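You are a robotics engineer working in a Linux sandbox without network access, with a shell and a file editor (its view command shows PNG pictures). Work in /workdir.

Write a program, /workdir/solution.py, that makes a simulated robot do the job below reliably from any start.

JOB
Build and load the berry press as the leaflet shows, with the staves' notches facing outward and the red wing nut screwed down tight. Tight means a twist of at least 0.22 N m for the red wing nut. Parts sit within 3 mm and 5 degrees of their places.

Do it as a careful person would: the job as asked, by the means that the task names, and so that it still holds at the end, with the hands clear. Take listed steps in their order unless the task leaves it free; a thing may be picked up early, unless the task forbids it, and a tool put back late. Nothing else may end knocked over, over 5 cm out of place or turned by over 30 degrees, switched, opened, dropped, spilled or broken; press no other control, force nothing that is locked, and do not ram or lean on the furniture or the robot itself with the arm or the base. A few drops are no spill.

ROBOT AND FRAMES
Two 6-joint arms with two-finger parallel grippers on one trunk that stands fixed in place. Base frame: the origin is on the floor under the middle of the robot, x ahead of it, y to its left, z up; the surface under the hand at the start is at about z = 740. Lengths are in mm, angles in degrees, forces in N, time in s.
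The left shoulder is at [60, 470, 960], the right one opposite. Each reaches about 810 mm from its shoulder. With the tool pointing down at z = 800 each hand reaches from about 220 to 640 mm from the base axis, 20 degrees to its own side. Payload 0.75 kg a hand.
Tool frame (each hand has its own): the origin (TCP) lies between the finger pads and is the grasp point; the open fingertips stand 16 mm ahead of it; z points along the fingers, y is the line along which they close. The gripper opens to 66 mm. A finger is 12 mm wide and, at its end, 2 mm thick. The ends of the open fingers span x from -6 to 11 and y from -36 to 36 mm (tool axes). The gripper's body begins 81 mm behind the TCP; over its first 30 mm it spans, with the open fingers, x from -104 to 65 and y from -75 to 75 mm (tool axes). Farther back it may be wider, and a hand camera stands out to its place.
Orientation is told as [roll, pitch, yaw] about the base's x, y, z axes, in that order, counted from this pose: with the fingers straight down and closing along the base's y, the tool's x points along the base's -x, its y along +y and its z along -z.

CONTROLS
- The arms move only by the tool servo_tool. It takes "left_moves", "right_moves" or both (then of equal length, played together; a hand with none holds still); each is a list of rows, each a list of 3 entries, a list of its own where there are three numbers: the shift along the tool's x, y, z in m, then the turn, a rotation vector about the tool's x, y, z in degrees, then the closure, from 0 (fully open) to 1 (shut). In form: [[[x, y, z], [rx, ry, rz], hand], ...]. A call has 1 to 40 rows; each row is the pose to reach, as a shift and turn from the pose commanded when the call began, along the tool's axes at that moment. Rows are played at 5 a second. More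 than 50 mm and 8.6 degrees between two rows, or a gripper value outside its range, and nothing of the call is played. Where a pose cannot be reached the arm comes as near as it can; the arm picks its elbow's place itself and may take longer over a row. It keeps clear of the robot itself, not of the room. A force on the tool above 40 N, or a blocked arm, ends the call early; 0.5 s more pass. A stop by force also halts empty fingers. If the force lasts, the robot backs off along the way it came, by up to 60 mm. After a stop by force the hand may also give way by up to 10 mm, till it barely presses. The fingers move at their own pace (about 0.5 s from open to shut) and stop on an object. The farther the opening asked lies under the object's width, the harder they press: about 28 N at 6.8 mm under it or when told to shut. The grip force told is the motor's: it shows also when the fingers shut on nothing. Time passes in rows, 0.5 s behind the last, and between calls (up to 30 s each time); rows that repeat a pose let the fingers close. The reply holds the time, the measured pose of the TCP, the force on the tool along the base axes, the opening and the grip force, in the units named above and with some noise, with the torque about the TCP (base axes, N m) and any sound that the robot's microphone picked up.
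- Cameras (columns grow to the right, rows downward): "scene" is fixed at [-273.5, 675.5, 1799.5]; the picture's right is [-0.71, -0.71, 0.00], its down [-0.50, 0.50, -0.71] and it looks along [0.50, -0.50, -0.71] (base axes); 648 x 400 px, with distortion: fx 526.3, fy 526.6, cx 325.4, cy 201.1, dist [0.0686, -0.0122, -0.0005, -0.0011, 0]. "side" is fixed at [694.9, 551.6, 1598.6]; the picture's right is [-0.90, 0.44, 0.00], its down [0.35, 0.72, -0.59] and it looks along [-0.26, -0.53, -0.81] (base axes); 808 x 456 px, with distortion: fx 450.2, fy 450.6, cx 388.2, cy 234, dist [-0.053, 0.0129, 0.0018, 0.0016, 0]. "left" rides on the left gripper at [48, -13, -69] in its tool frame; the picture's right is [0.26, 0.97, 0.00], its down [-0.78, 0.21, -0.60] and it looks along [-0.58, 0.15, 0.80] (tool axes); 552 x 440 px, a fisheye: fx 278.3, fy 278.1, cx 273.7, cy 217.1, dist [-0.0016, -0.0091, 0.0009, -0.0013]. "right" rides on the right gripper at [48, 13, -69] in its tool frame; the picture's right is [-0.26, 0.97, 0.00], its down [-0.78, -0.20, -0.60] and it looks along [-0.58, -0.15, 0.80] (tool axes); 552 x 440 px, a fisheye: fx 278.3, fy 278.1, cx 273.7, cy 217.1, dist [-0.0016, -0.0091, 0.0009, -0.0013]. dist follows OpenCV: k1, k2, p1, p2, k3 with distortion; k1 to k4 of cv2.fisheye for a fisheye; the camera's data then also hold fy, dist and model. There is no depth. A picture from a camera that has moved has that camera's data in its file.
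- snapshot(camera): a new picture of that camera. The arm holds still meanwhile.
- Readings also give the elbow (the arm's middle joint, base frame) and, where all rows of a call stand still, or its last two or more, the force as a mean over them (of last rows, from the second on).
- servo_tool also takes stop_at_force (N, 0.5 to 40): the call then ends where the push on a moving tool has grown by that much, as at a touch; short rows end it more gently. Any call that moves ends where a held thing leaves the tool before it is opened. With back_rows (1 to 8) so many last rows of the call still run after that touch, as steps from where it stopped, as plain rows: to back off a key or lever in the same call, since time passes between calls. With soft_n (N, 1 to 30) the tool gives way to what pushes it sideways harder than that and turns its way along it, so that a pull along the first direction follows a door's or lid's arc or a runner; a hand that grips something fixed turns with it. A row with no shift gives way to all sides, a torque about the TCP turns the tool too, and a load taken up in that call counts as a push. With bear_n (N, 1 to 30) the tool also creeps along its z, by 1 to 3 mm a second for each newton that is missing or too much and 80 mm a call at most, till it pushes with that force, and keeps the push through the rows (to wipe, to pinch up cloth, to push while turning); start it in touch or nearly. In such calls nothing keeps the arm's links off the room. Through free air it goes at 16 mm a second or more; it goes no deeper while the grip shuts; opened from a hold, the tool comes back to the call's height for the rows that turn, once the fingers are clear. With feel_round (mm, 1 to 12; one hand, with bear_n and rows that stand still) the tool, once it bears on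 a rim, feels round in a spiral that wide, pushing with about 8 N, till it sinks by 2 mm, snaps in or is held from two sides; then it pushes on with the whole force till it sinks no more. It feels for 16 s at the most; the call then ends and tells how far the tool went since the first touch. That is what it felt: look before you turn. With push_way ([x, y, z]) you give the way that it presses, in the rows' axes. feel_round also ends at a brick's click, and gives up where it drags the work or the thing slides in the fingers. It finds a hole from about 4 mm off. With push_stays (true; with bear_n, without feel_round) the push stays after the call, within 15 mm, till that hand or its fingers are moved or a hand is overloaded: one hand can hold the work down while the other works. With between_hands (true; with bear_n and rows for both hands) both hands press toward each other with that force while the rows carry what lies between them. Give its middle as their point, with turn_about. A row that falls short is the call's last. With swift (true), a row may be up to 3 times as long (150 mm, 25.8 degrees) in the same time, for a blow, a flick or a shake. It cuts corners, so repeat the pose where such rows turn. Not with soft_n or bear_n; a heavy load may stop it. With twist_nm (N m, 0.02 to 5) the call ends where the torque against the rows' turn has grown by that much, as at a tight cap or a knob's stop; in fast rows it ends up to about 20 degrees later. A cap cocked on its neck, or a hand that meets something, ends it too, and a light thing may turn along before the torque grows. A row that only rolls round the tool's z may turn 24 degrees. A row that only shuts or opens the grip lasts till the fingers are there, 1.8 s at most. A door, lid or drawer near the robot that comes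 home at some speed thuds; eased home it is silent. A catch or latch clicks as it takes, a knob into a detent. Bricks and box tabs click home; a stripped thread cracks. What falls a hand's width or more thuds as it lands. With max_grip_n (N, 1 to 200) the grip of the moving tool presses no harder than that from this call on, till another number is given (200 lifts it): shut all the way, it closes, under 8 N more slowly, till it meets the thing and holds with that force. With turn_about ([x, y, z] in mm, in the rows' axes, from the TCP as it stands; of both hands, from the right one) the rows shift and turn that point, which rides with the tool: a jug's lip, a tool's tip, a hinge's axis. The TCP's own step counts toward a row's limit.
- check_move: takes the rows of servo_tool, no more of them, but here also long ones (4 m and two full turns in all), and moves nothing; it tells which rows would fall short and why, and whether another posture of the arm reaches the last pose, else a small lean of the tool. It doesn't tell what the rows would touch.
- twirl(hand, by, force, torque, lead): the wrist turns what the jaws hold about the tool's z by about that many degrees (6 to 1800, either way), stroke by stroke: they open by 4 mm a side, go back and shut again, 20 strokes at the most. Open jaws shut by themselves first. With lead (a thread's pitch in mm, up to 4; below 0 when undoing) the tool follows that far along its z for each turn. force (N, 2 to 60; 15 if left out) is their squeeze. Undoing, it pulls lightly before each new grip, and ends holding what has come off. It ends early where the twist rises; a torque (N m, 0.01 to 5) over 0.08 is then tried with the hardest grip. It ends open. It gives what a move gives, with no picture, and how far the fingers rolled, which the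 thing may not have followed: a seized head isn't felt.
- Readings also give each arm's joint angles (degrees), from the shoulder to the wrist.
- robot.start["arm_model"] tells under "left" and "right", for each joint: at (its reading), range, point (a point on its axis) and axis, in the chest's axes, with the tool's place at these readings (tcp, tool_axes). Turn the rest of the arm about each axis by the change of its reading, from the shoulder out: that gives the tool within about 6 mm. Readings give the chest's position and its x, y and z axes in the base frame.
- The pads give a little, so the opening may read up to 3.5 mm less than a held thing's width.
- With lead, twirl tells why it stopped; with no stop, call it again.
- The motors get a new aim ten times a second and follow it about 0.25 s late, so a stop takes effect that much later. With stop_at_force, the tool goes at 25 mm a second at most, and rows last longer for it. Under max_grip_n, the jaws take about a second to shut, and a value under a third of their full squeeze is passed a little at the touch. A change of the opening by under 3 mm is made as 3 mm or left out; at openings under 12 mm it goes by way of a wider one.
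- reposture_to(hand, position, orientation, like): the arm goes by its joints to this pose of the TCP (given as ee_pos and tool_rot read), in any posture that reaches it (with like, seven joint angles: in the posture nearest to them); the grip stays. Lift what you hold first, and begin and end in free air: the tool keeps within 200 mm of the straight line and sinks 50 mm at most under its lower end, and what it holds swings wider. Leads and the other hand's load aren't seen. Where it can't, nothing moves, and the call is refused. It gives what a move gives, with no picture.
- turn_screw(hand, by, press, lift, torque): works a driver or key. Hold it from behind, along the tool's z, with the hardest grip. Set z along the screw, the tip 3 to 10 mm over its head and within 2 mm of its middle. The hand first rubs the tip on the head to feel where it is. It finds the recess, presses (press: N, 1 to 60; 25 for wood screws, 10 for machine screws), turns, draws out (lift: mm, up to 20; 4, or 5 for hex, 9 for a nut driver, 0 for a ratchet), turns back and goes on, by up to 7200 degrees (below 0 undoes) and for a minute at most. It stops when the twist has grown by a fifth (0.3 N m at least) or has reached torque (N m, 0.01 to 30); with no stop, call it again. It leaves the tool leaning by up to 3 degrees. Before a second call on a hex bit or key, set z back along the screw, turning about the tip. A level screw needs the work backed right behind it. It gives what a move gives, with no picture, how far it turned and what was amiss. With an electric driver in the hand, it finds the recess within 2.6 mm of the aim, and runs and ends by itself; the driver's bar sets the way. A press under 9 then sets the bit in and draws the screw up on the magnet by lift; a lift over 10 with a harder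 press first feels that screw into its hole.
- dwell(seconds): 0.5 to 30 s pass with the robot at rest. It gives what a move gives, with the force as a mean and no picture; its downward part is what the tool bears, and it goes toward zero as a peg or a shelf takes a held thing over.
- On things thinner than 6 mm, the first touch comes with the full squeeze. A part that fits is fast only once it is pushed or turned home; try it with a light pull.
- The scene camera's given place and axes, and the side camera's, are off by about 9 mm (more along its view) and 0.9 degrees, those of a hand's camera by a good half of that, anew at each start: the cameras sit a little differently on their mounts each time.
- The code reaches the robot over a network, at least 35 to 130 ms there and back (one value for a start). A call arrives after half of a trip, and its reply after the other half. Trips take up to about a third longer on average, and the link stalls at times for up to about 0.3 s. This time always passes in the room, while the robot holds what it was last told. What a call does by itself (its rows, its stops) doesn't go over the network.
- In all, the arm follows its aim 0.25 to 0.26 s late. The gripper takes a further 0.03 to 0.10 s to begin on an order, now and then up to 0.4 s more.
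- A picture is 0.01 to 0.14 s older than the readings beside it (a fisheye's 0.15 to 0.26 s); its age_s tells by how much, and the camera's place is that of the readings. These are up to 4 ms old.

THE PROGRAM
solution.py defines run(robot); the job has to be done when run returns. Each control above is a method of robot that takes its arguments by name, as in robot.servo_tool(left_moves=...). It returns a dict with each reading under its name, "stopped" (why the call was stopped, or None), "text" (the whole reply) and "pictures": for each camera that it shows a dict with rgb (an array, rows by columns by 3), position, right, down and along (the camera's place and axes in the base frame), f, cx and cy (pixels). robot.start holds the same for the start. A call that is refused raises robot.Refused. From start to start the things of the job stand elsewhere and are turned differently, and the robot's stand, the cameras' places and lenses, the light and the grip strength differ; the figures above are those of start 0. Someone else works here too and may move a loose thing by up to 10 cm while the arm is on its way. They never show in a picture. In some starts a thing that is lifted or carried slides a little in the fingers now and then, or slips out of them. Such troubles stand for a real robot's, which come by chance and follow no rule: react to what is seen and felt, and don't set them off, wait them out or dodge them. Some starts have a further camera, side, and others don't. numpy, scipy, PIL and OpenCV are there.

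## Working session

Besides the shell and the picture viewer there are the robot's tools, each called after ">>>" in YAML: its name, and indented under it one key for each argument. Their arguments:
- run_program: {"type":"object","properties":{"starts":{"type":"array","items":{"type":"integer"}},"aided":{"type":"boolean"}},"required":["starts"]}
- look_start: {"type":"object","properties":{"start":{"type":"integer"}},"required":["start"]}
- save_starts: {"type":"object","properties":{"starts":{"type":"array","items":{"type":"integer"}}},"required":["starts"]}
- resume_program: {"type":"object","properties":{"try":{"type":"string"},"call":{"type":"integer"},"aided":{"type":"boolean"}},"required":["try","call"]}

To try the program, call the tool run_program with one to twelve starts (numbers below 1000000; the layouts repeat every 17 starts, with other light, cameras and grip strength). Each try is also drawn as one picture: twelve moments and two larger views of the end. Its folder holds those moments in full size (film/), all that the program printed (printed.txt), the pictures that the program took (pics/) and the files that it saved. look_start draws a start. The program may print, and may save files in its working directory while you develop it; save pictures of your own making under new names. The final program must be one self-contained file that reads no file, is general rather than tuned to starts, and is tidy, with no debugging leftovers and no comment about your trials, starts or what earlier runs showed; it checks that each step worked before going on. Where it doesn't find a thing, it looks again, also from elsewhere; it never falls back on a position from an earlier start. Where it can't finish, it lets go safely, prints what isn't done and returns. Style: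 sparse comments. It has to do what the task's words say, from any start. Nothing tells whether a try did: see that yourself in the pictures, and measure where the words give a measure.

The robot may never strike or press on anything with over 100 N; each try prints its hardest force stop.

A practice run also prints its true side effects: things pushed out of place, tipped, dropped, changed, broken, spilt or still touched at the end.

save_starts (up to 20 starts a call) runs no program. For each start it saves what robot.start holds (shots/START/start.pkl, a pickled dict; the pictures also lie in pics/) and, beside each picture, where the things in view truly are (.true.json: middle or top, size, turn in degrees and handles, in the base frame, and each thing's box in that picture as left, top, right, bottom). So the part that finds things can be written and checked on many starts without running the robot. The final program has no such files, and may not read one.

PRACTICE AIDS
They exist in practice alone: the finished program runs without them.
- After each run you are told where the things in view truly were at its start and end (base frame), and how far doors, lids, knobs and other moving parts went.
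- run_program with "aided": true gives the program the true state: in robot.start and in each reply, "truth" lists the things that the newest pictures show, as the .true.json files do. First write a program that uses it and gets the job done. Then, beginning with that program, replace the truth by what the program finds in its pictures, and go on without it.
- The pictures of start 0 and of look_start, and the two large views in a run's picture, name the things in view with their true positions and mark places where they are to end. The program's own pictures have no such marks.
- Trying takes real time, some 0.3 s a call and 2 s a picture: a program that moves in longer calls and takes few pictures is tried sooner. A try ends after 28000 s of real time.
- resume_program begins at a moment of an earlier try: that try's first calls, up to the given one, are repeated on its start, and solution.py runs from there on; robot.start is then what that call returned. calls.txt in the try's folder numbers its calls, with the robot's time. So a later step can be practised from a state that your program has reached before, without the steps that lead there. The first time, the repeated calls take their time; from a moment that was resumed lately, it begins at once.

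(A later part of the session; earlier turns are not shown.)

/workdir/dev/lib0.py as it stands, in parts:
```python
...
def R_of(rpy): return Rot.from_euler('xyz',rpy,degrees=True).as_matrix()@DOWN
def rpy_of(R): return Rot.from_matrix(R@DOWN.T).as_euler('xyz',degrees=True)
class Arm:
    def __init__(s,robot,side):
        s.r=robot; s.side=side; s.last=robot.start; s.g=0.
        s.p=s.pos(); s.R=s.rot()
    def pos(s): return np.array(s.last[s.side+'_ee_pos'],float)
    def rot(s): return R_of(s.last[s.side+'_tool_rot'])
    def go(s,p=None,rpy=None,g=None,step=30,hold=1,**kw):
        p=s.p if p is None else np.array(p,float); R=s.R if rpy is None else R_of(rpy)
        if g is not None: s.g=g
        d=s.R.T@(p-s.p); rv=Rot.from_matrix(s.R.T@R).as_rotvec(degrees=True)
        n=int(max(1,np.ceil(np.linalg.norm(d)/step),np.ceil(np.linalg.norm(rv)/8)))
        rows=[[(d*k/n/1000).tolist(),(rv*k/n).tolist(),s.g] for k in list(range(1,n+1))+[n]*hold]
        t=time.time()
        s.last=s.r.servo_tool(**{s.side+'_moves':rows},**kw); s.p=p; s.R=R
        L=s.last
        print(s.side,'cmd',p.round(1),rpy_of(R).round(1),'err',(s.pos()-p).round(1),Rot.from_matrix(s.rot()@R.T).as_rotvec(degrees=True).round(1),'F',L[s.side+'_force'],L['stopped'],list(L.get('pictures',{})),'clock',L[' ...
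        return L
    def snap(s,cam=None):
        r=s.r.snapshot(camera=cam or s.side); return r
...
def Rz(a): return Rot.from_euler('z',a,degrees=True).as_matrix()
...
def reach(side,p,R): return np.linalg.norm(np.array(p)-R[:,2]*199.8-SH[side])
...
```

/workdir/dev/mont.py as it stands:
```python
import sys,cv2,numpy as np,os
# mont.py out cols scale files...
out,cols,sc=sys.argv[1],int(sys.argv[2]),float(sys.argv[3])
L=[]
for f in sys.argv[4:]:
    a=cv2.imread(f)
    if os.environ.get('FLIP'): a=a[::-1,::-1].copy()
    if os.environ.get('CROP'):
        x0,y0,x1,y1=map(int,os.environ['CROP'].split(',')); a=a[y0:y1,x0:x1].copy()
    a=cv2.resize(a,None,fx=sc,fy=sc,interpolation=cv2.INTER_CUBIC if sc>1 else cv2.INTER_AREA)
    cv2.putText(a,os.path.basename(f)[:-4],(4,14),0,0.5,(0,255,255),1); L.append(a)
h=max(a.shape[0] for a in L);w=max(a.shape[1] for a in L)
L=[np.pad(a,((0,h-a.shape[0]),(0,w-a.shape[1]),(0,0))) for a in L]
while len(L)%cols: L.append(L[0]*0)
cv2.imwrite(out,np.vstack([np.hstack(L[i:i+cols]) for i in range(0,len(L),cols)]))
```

View /workdir/tmp/a.png

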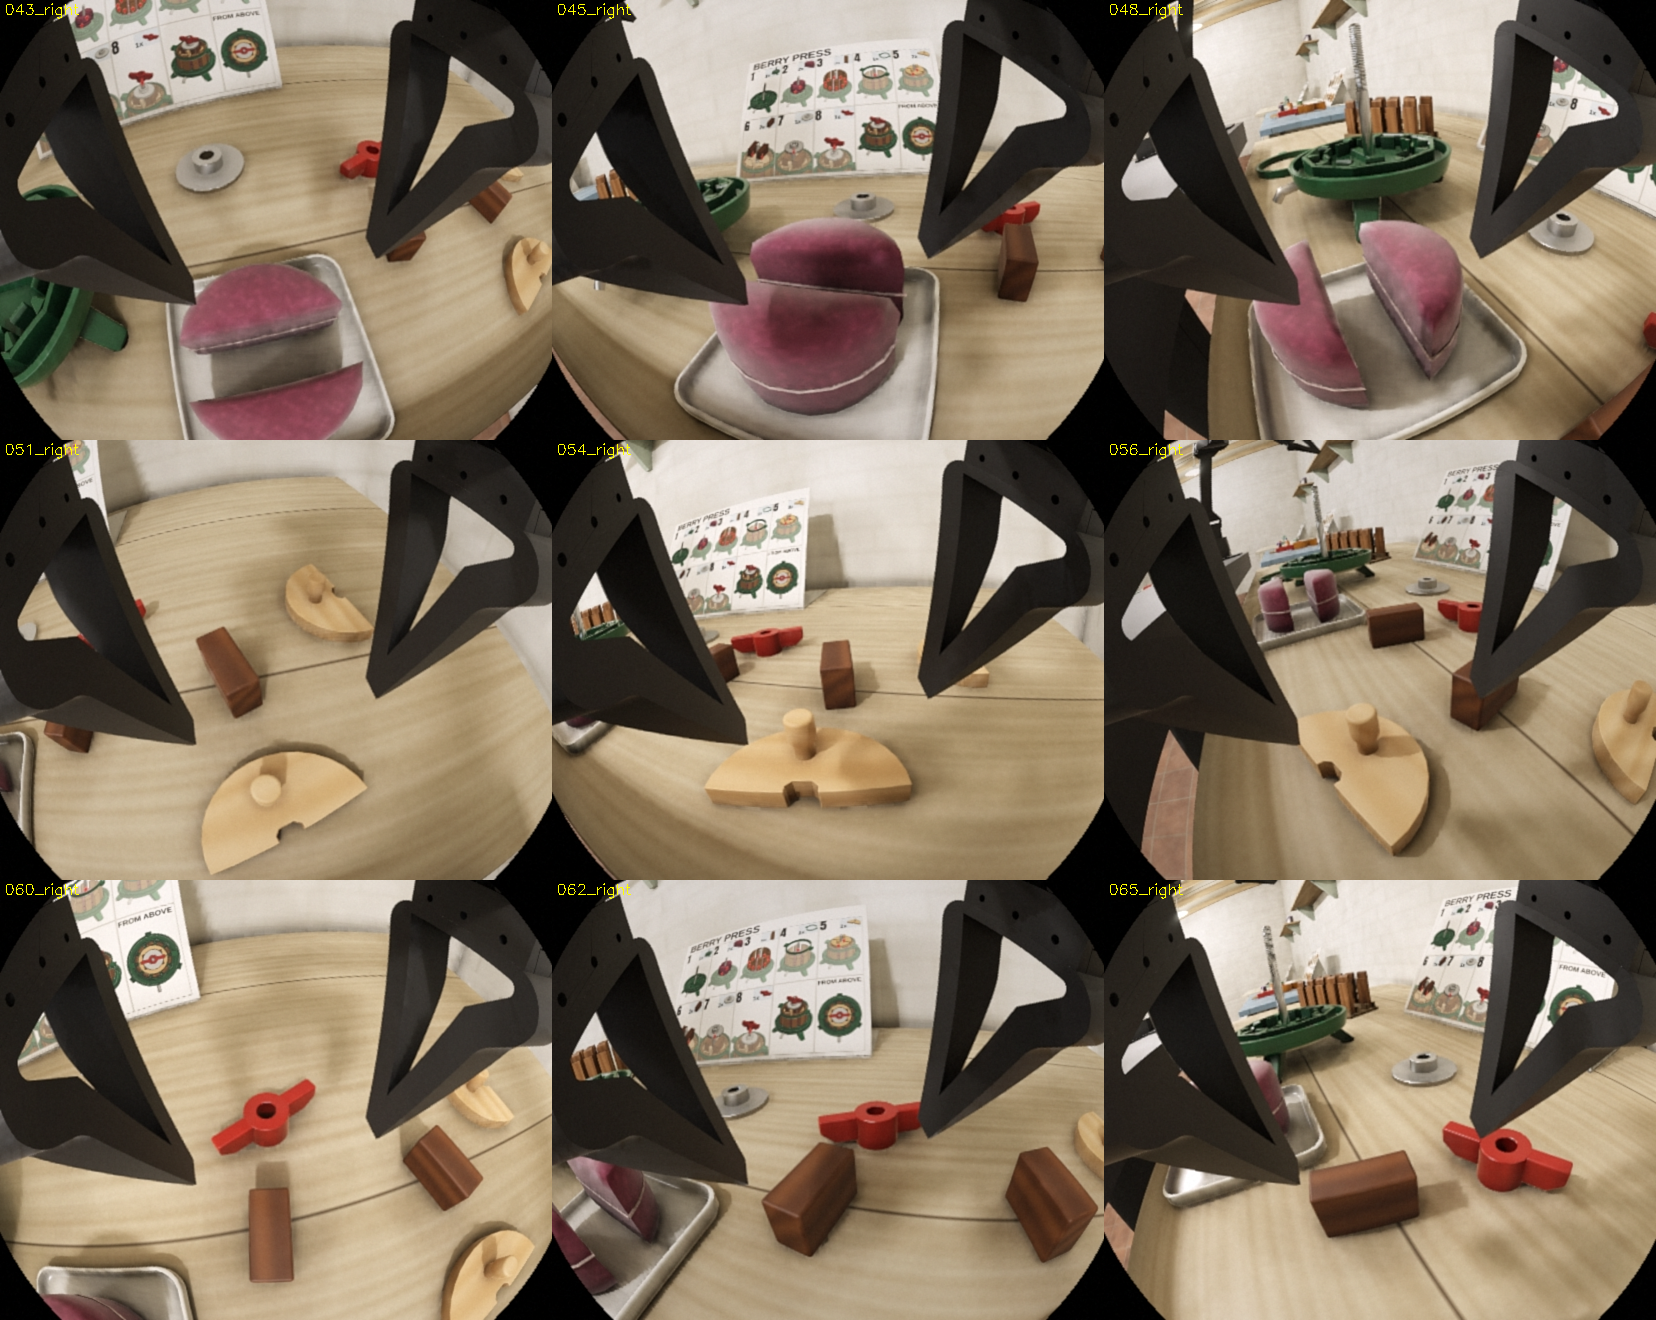

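View /workdir/tmp/b.png

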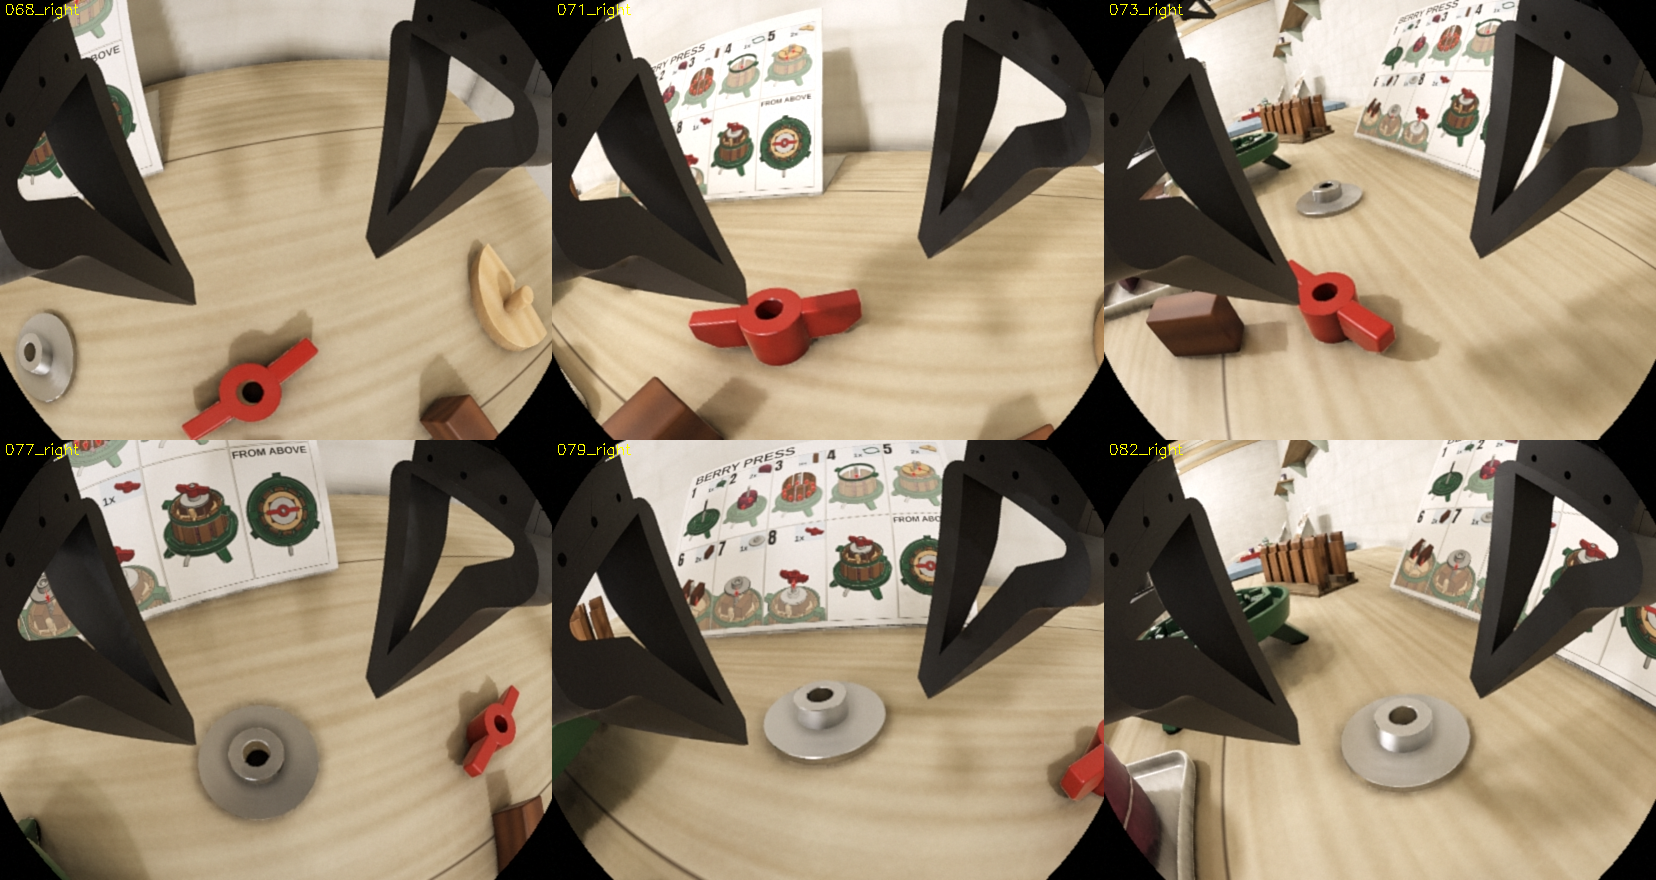

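```bash
cd /workdir; python3 - <<'E'
s=open('dev/lib0.py').read()
a=s.index('class Arm'); b=s.index('def Rx')
new='''LOG=[]
def save_log(): pickle.dump(LOG,open('log.pkl','wb'))
KNOWN=('clock','left_','right_','chest','left joints allow','right joints allow')
class Arm:
    def __init__(s,robot,side):
        s.r=robot; s.side=side; s.last=robot.start; s.g=0.
        s.p=s.pos(); s.R=s.rot()
    def pos(s): return np.array(s.last[s.side+'_ee_pos'],float)
    def rot(s): return R_of(s.last[s.side+'_tool_rot'])
    def path(s,poses,quiet=False,**kw):
        rows=[[(s.R.T@(p-s.p)/1000).tolist(),Rot.from_matrix(s.R.T@R).as_rotvec(degrees=True).tolist(),s.g] for p,R in poses]
        L=s.last=s.r.servo_tool(**{s.side+'_moves':rows},**kw); s.p,s.R=poses[-1]
        odd=[l for l in L['text'].split('\\n') if not l.startswith(KNOWN)]
        LOG.append(dict(side=s.side,p=s.p,R=s.R,poses=poses,g=s.g,L={k:v for k,v in L.items() if k!='pictures'}))
        if not quiet or odd: print(s.side,'cmd',s.p.round(1),rpy_of(s.R).round(1),'err',(s.pos()-s.p).round(1),Rot.from_matrix(s.rot()@s.R.T).as_rotvec(degrees=True).round(1),'F',L[s.side+'_force'],'w',L[s.side+'_gripper_width'],odd)
        if L['stopped'] or any('as far as' in l or 'short' in l for l in odd): s.p=s.pos(); s.R=s.rot()
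        return L
    def go(s,p=None,rpy=None,g=None,step=30,hold=1,**kw):
        p=s.p if p is None else np.array(p,float); R=s.R if rpy is None else (R_of(rpy) if np.ndim(rpy)==1 else rpy)
        if g is not None: s.g=g
        d=p-s.p; rv=Rot.from_matrix(s.R.T@R).as_rotvec(degrees=True)
        n=int(max(1,np.ceil(np.linalg.norm(d)/step),np.ceil(np.linalg.norm(rv)/8)))
        return s.path([(s.p+d*k/n,s.R@Rot.from_rotvec(rv*k/n,degrees=True).as_matrix()) for k in list(range(1,n+1))+[n]*hold],**kw)
    def snap(s,cam=None):
        r=s.r.snapshot(camera=cam or s.side); LOG.append(dict(snap=cam or s.side,pic=r['pictures'][cam or s.side],L={k:v for k,v in s.last.items() if k!='pictures'})); return r
'''
open('dev/lib0.py','w').write(s[:a]+new+s[b:])
E
cat dev/lib0.py > solution.py; cat >> solution.py <<'E'
def run(robot):
    A={'left':Arm(robot,'left'),'right':Arm(robot,'right')}
    def view(a,C,d,yaw,pitch,off=-25):
        R=Rz(yaw)@R_of([0,pitch,0]); cy=-13 if a.side=='left' else 13
        p=np.array(C)-R@[48+off,cy,-69+d]
        if reach(a.side,p,R)>596: print('unreach',C,yaw,pitch,reach(a.side,p,R)); return
        a.go(p,rpy_of(R)); a.snap()
    a=A['right']; a.go([380,-330,1030],[0,0,0])
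    a=A['left']; B=[363,17,785]
    view(a,B,290,-45,-10,-20); view(a,B,290,0,-10,-20)
    view(a,B,260,-50,-30,-60)
    a.go([330,250,980],[0,0,0])
    view(a,[363,80,785],175,0,0,-10)
    view(a,[363,60,785],170,-84,-10,-40)
    a.go([400,250,980],[0,-10,-84])
    view(a,[400,70,785],170,-130,0,-50)
    view(a,[400,70,785],160,-130,-20,-70)
    a.go([330,250,980],[0,0,0])
    H=[291,272,748]
    view(a,H,220,0,0);view(a,H,160,-60,-10,-50);view(a,[303,190,748],130,-80,-20,-50)
    S=[499,295,800]
    a.go([330,300,950],[0,0,0])
    view(a,S,200,27,0,-30);view(a,S,160,27,-30,-50);view(a,S,150,27,-45,-70)
    a.go([400,400,950],[0,0,0])
    view(a,[458,373,800],170,-63,-10,-40);view(a,[458,373,800],150,-63,-40,-60); view(a,[458,373,830],125,-63,-40,-40)
    a.go([400,400,1000],[0,0,0])
    # look at the right gripper
    r=A['right']
    r.go([420,-80,1060],[0,0,0])
    a.go([380,90,1040],[0,-50,-80]); a.snap()
    for y in (90,180):
        r.go(None,[0,0,y-90*(y>100)*1.5]); a.snap()
    r.go(None,[0,0,100],g=1,hold=4); a.snap()
    r.go(None,[0,0,10],g=1,hold=4); a.snap()
    for g in (1,.85,.7,.5,.25):
        r.go(g=g,hold=4); r.snap()
    save_log()
E
```

```text
(no output)
```

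>>> run_program:
  starts: [0]

```text
start 0: the program ran to its end; ended at 81 s after 60 calls; force stops 0; side effects: none; picture: runs/007_start0/film.png
truly, at the start (base frame, mm): press base middle [372.0, 18.0, 848.0], turned -84.0 degrees; oak stave middle [458.0, 373.0, 795.0], turned -63.0 degrees; oak stave middle [479.0, 334.0, 795.0], turned -63.0 degrees; oak stave middle [499.0, 295.0, 795.0], turned -63.0 degrees; oak stave middle [519.0, 255.0, 795.0], turned -63.0 degrees; oak stave middle [539.0, 216.0, 795.0], turned -63.0 degrees; oak stave middle [512.0, 400.0, 795.0], turned -63.0 degrees; oak stave middle [532.0, 361.0, 795.0], turned -63.0 degrees; oak stave middle [552.0, 322.0, 795.0], turned -63.0 degrees; oak stave middle [572.0, 283.0, 795.0], turned -63.0 degrees; oak stave middle [592.0, 244.0, 795.0], turned -63.0 degrees; green hoop middle [291.0, 272.0, 748.0], turned -82.0 degrees; pulp bag middle [336.0, -188.0, 775.0], turned -89.0 degrees; half board middle [301.0, -461.0, 760.0], turned -73.0 degrees; press block middle [383.0, -319.0, 758.0], turned 79.0 degrees; pulp bag middle [266.0, -189.0, 775.0], turned 91.0 degrees
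truly, at the end (base frame, mm): press base middle [372.0, 18.0, 848.0], turned -84.0 degrees; oak stave middle [458.0, 373.0, 795.0], turned -63.0 degrees; oak stave middle [479.0, 334.0, 795.0], turned -63.0 degrees; oak stave middle [499.0, 295.0, 795.0], turned -63.0 degrees; oak stave middle [519.0, 255.0, 795.0], turned -63.0 degrees; oak stave middle [539.0, 216.0, 795.0], turned -63.0 degrees; oak stave middle [512.0, 400.0, 795.0], turned -63.0 degrees; oak stave middle [532.0, 361.0, 795.0], turned -63.0 degrees; oak stave middle [552.0, 322.0, 795.0], turned -63.0 degrees; oak stave middle [572.0, 283.0, 795.0], turned -63.0 degrees; oak stave middle [592.0, 244.0, 795.0], turned -63.0 degrees; green hoop middle [291.0, 272.0, 748.0], turned -82.0 degrees; pulp bag middle [336.0, -188.0, 775.0], turned -89.0 degrees; half board middle [301.0, -461.0, 760.0], turned -73.0 degrees; press block middle [383.0, -319.0, 758.0], turned 79.0 degrees; pulp bag middle [266.0, -189.0, 775.0], turned 91.0 degrees
left cmd [311.9 214.7 804.6] [ -0. -20. -80.] err [ 0.8 -1.  -0.9] [-0.1 -0.   0.2] F [-5.3, 4.6, 3.1] w 65.9 []
left cmd [330. 300. 950.] [-0.  0. -0.] err [-1.3  0.3 -4.4] [-0.1  0.6 -0.2] F [0.2, -0.7, -5.2] w 65.9 []
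left cmd [509.1 314.8 931. ] [ 0.  0. 27.] err [-2.5 -1.5  0.6] [-0.6  0.  -0.4] F [-11.2, 3.5, -1.6] w 65.9 []
left cmd [451.  285.1 877.8] [  0. -30.  27.] err [ 0.4 -0.9 -5.7] [0.2 0.6 0.2] F [8.3, -7.7, -4.0] w 65.9 []
left cmd [428.2 273.5 841.7] [  0. -45.  27.] err [ 1.5 -3.9  5.8] [-1.  -0.2  0. ] F [2.2, -1.0, 3.1] w 65.9 []
left cmd [400. 400. 950.] [-0.  0.  0.] err [-3.5 -2.4 -4.3] [-0.4  0.5  0.2] F [-2.9, 0.3, -4.3] w 65.9 []
left cmd [465.2 387.5 900.9] [ -0. -10. -63.] err [-3.4 -1.4 -0.7] [-0.7  0.4 -0. ] F [-8.5, 1.0, 0.6] w 65.9 []
left cmd [441.8 433.5 854.3] [ -0. -40. -63.] err [ 1.8 -1.9  2.7] [-0.7 -0.4 -0.1] F [1.9, 0.9, 3.2] w 65.9 []
left cmd [456.  405.5 878. ] [ -0. -40. -63.] err [-3.8 -0.3 -7. ] [-1.2  1.3 -0. ] F [-0.1, 0.2, -6.6] w 65.9 []
left cmd [ 400.  400. 1000.] [ 0.  0. -0.] err [-2.4  1.1 -0.4] [-0.6 -0.1  0.2] F [-8.1, 2.3, -3.5] w 65.9 []
right cmd [ 420.  -80. 1060.] [0. 0. 0.] err [ 0.1 -7.1  3.7] [ 0.2 -0.4  0.6] F [-5.6, -6.2, -1.6] w 65.9 ['right hand out of reach, approached as far as the arm can: row 9 (row 9: the arm is stretched; short by 8.0 mm and 0.0 degrees)']
left cmd [ 380.   90. 1040.] [ -0. -50. -80.] err [0.7 3.6 1. ] [0.2 0.1 0.1] F [-6.7, 4.6, -0.8] w 65.9 []
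right cmd [ 420.1  -87.1 1063.7] [ 0.  0. 90.] err [  0.3   0.2 -13.4] [-1.2  0.9 -0.8] F [3.0, 3.1, -0.2] w 65.9 []
right cmd [ 420.1  -87.1 1063.7] [ 0.  0. 45.] err [-0.3  0.1 -8.9] [-0.8  0.5 -0.3] F [-3.6, -3.0, -3.7] w 65.9 []
right cmd [ 420.1  -87.1 1063.7] [  0.   0. 100.] err [-0.7  0.  -4.4] [-0.4  0.1 -1. ] F [1.0, 0.5, 1.3] w 0.0 []
right cmd [ 420.1  -87.1 1063.7] [ 0.  0. 10.] err [-1.1 -0.2 -4. ] [-0.5  0.1 -0.4] F [-4.6, -5.7, -1.3] w 0.0 []
right cmd [ 420.1  -87.1 1063.7] [ 0.  0. 10.] err [-1.1 -0.1 -4. ] [-0.5  0.1 -0.4] F [-3.2, -4.5, -0.8] w 0.0 []
right cmd [ 420.1  -87.1 1063.7] [ 0.  0. 10.] err [-1.2 -0.2 -3.9] [-0.5  0.1 -0.4] F [-2.7, -4.2, -2.3] w 10.1 []
right cmd [ 420.1  -87.1 1063.7] [ 0.  0. 10.] err [-1.2  0.1 -5.1] [-0.5  0.1 -0.4] F [3.4, 3.6, 0.8] w 20.2 []
right cmd [ 420.1  -87.1 1063.7] [ 0.  0. 10.] err [-1.3 -0.2 -4. ] [-0.5  0.1 -0.4] F [-2.3, -3.2, -0.5] w 33.1 []
right cmd [ 420.1  -87.1 1063.7] [ 0.  0. 10.] err [-1.8 -0.6 -0.9] [-0.4 -0.1 -0.4] F [-3.6, -3.9, 0.1] w 49.0 []
```

```bash
cd /workdir; grep -v '\[\]$' runs/007_start0/printed.txt | cut -c1-330; ls runs/007_start0; FLIP=1 python3 dev/mont.py tmp/a.png 3 1.1 $(ls runs/007_start0/pics/*_left.png | sed -n 2,10p);  FLIP=1 python3 dev/mont.py tmp/b.png 3 1.1 $(ls runs/007_start0/pics/*_left.png | sed -n 11,22p)
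```

```text
right cmd [ 420.  -80. 1060.] [0. 0. 0.] err [ 0.1 -7.1  3.7] [ 0.2 -0.4  0.6] F [-5.6, -6.2, -1.6] w 65.9 ['right hand out of reach, approached as far as the arm can: row 9 (row 9: the arm is stretched; short by 8.0 mm and 0.0 degrees)']
calls.txt
film
film.png
log.pkl
pics
printed.txt
solution.py
```

View /workdir/tmp/a.png

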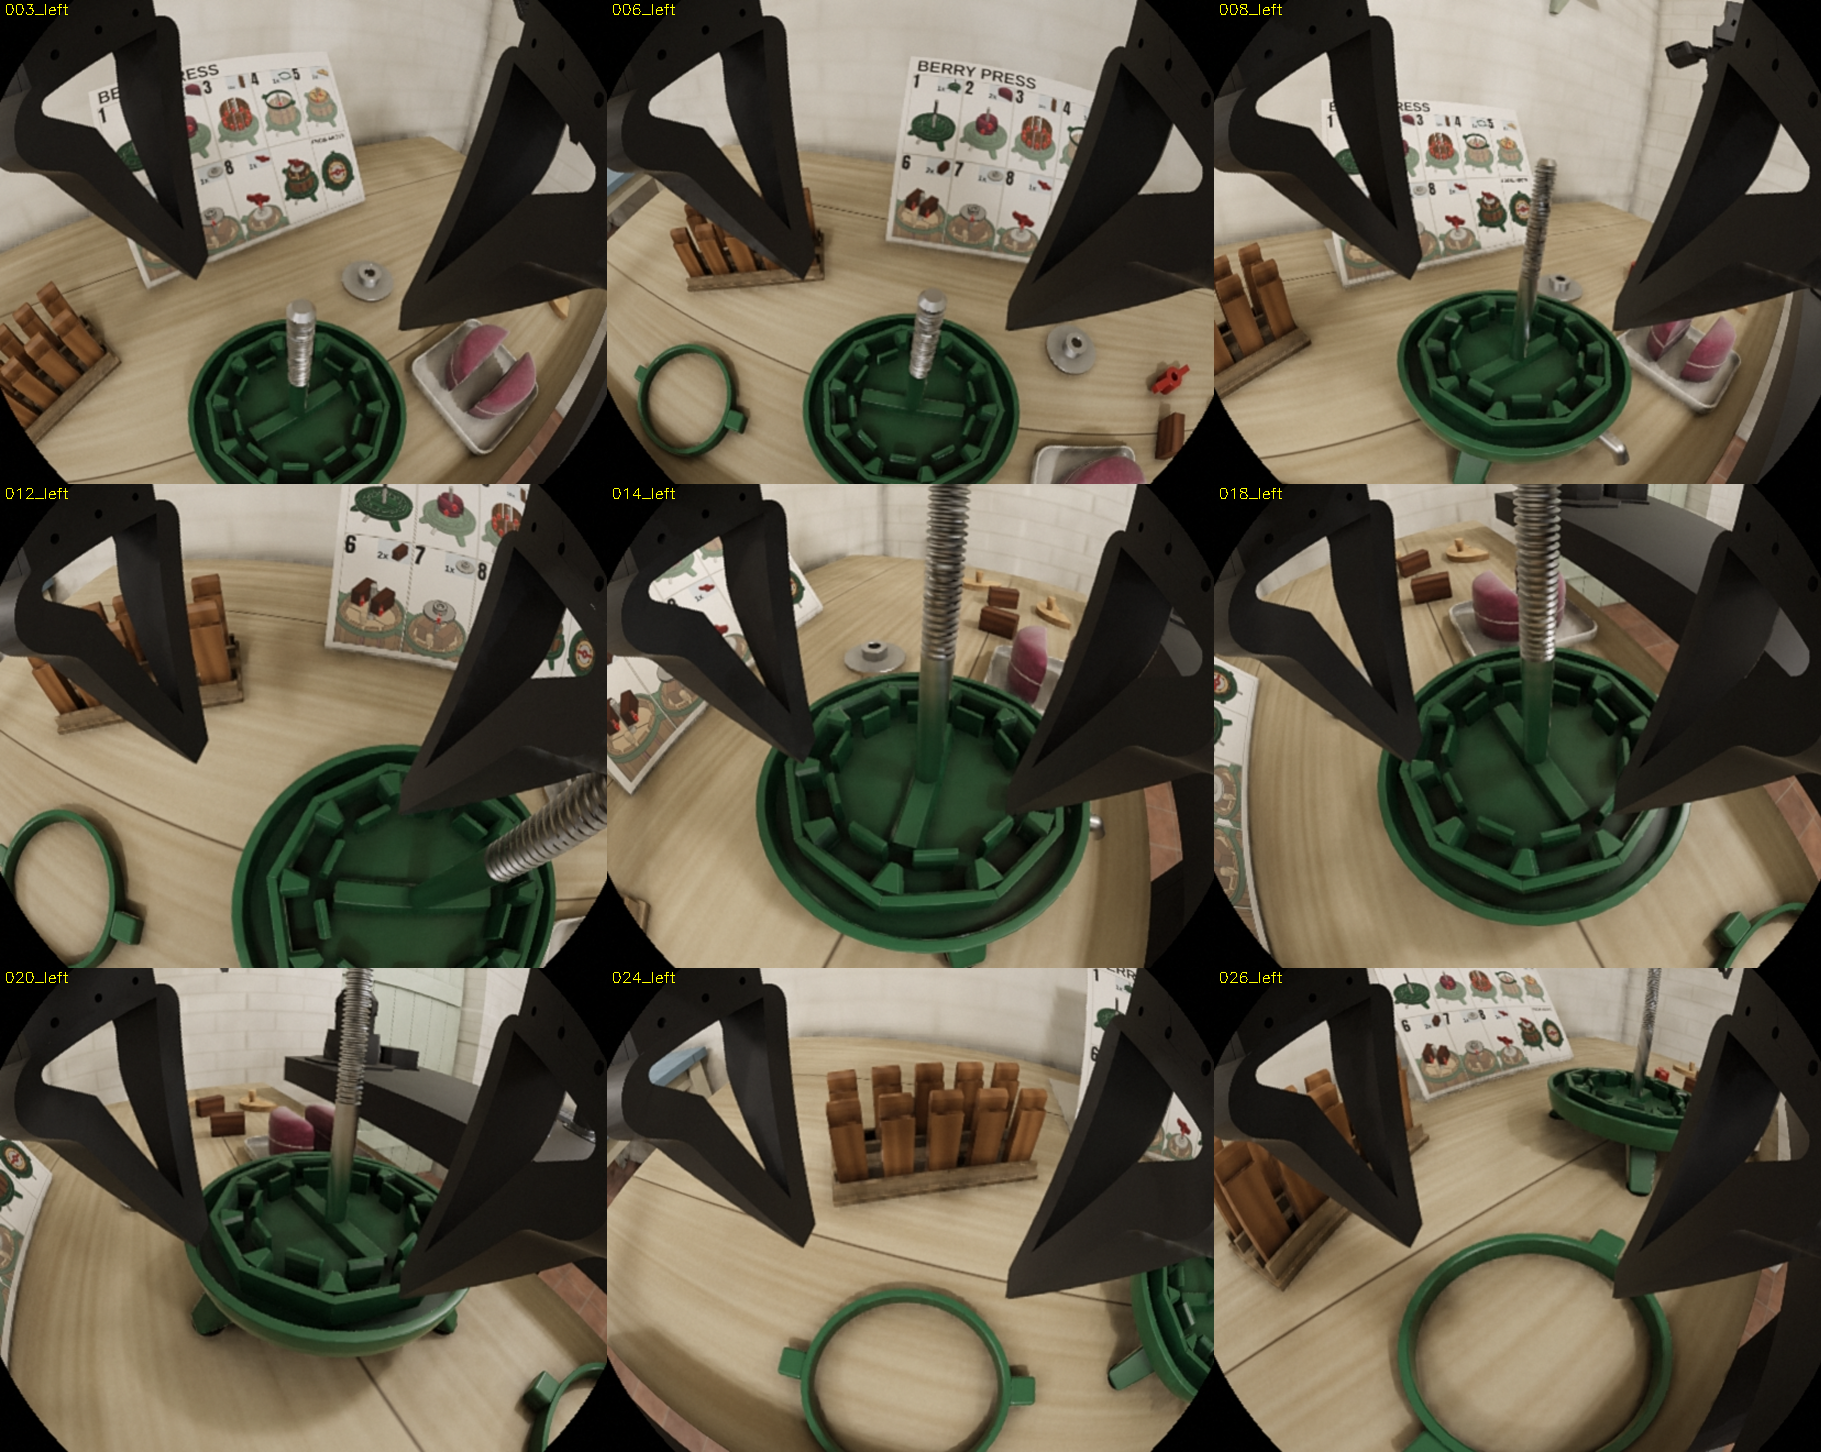

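View /workdir/tmp/b.png

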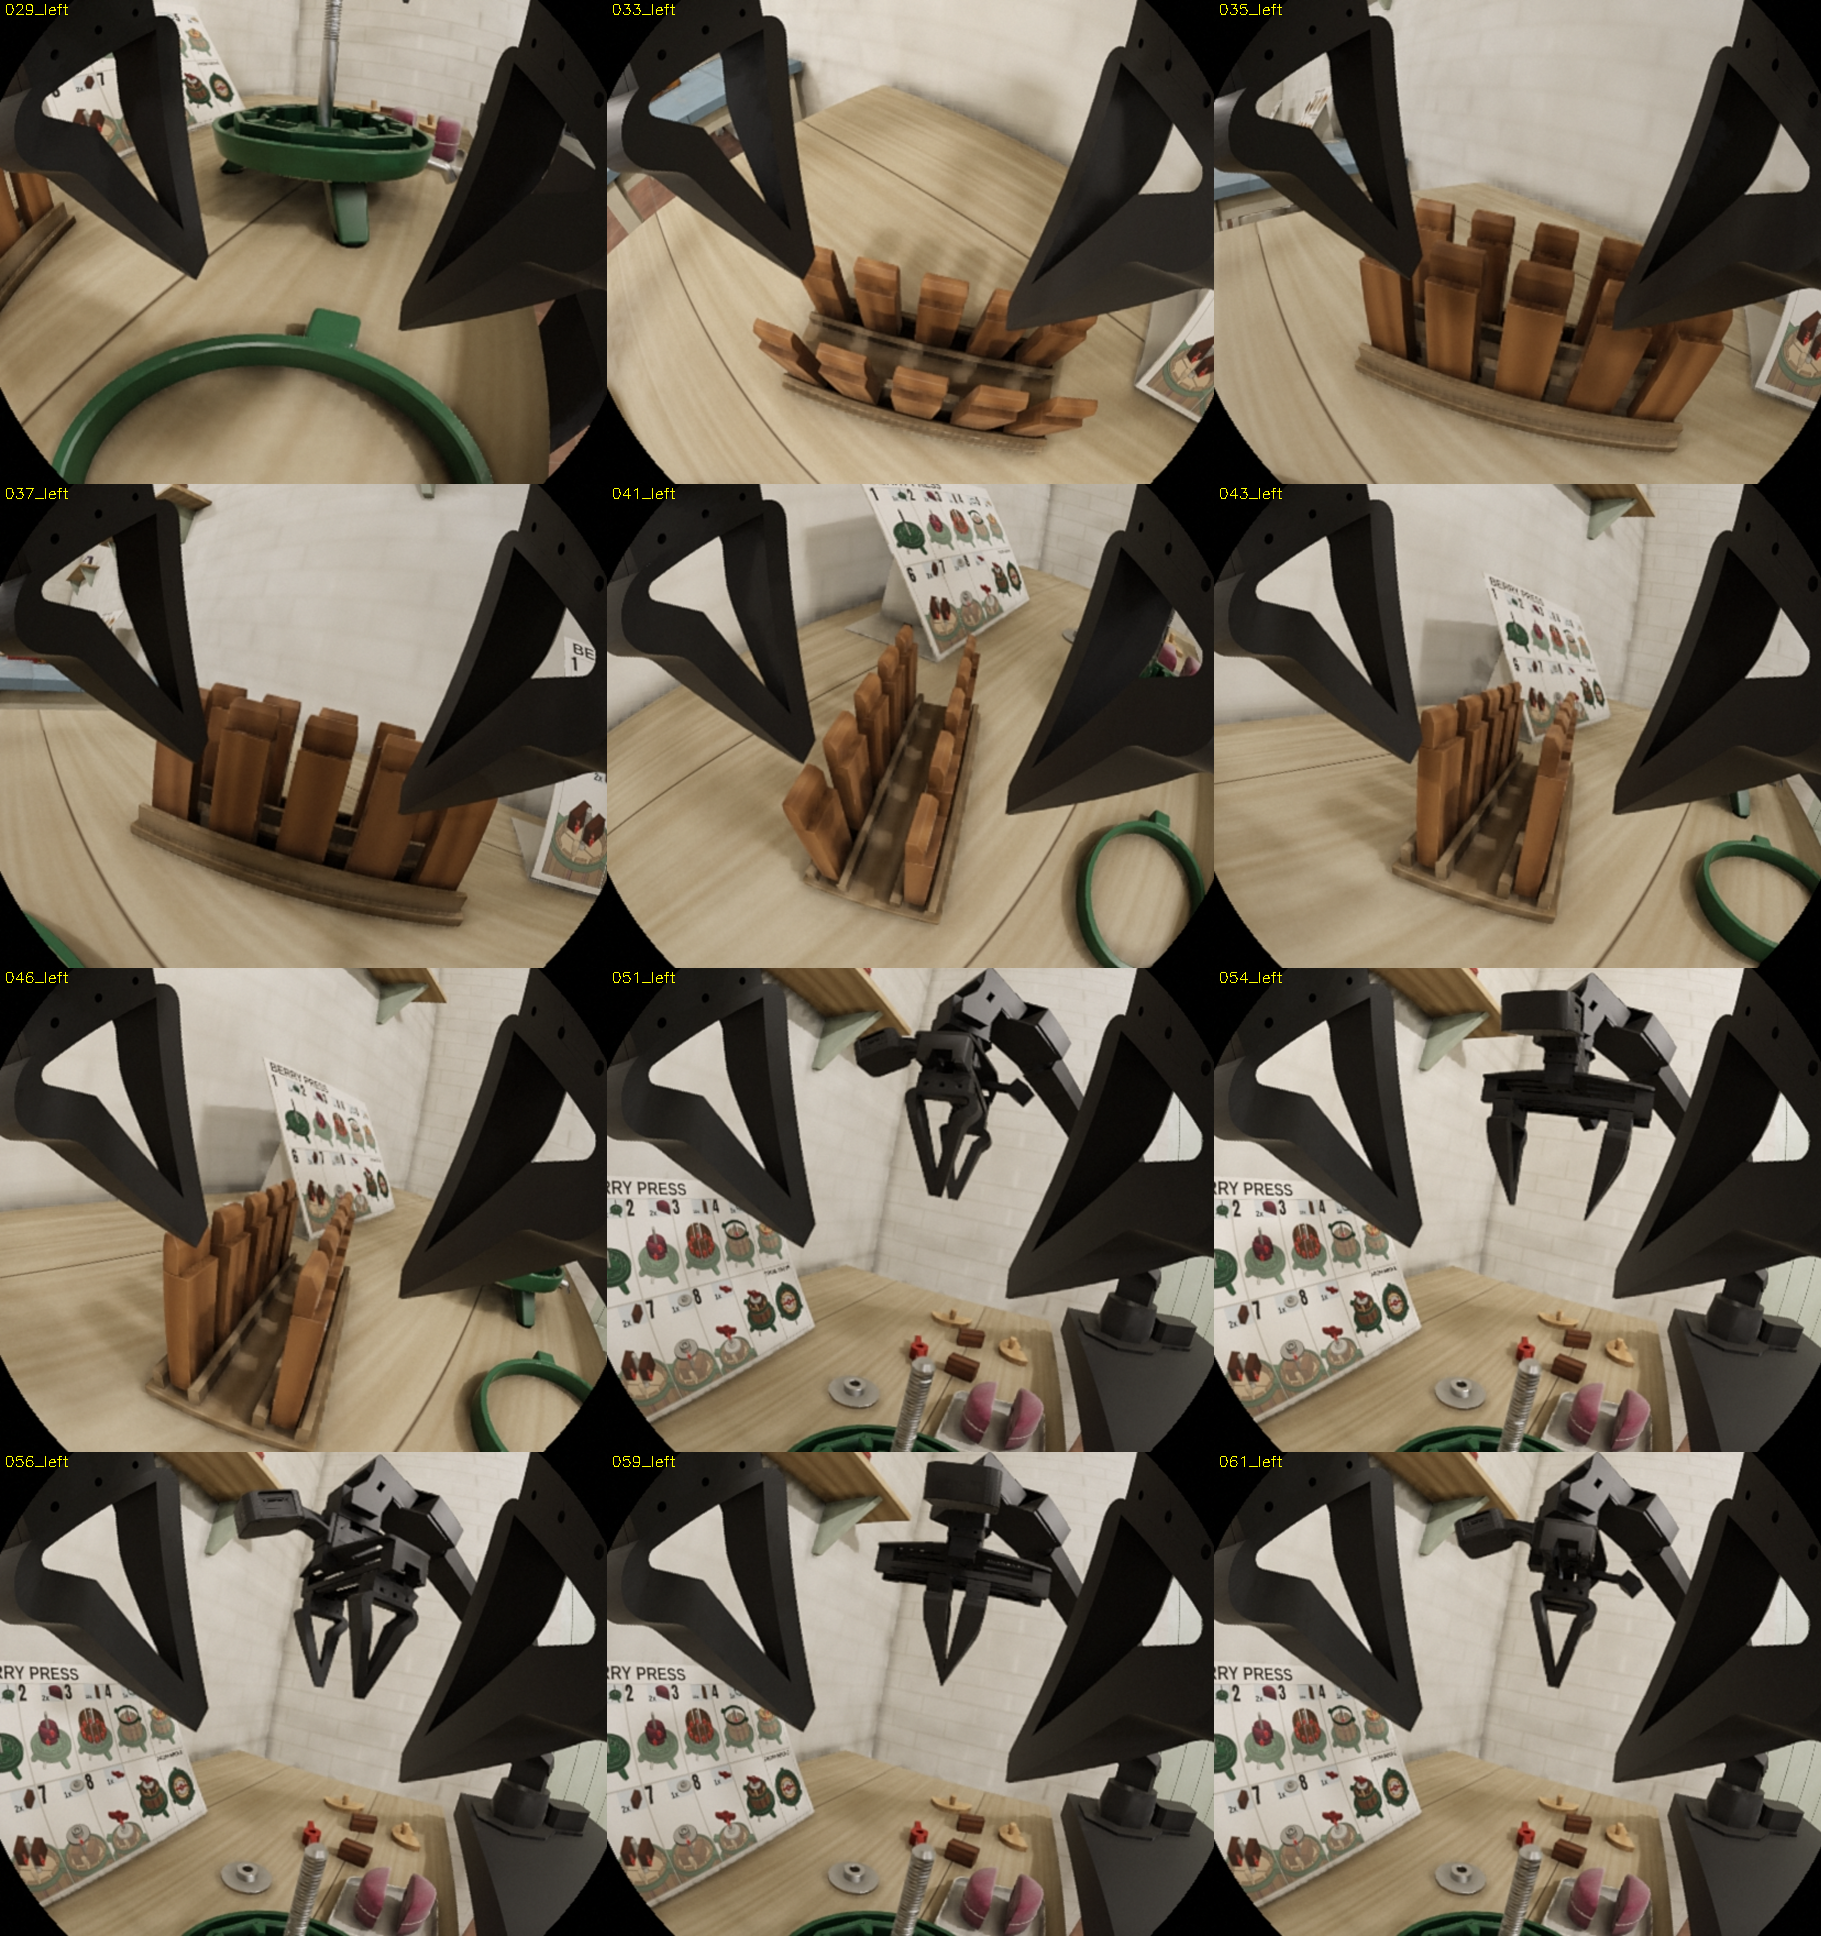

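```bash
cd /workdir
python3 - <<'E'
import cv2,numpy as np
def z(f,box,s,g=.6):
    a=cv2.imread(f); x0,y0,x1,y1=box; a=cv2.resize(a[y0:y1,x0:x1],None,fx=s,fy=s,interpolation=cv2.INTER_CUBIC)
    return (255*np.clip(a/255.*1.3,0,1)**g).astype(np.uint8)[::-1,::-1]
a=z('runs/007_start0/pics/014_left.png',(100,0,430,280),3)
b=z('runs/007_start0/pics/046_left.png',(230,0,430,280),3,.8)
cv2.imwrite('tmp/a.png',np.hstack([a,b]))
E
```

```text
(no output)
```

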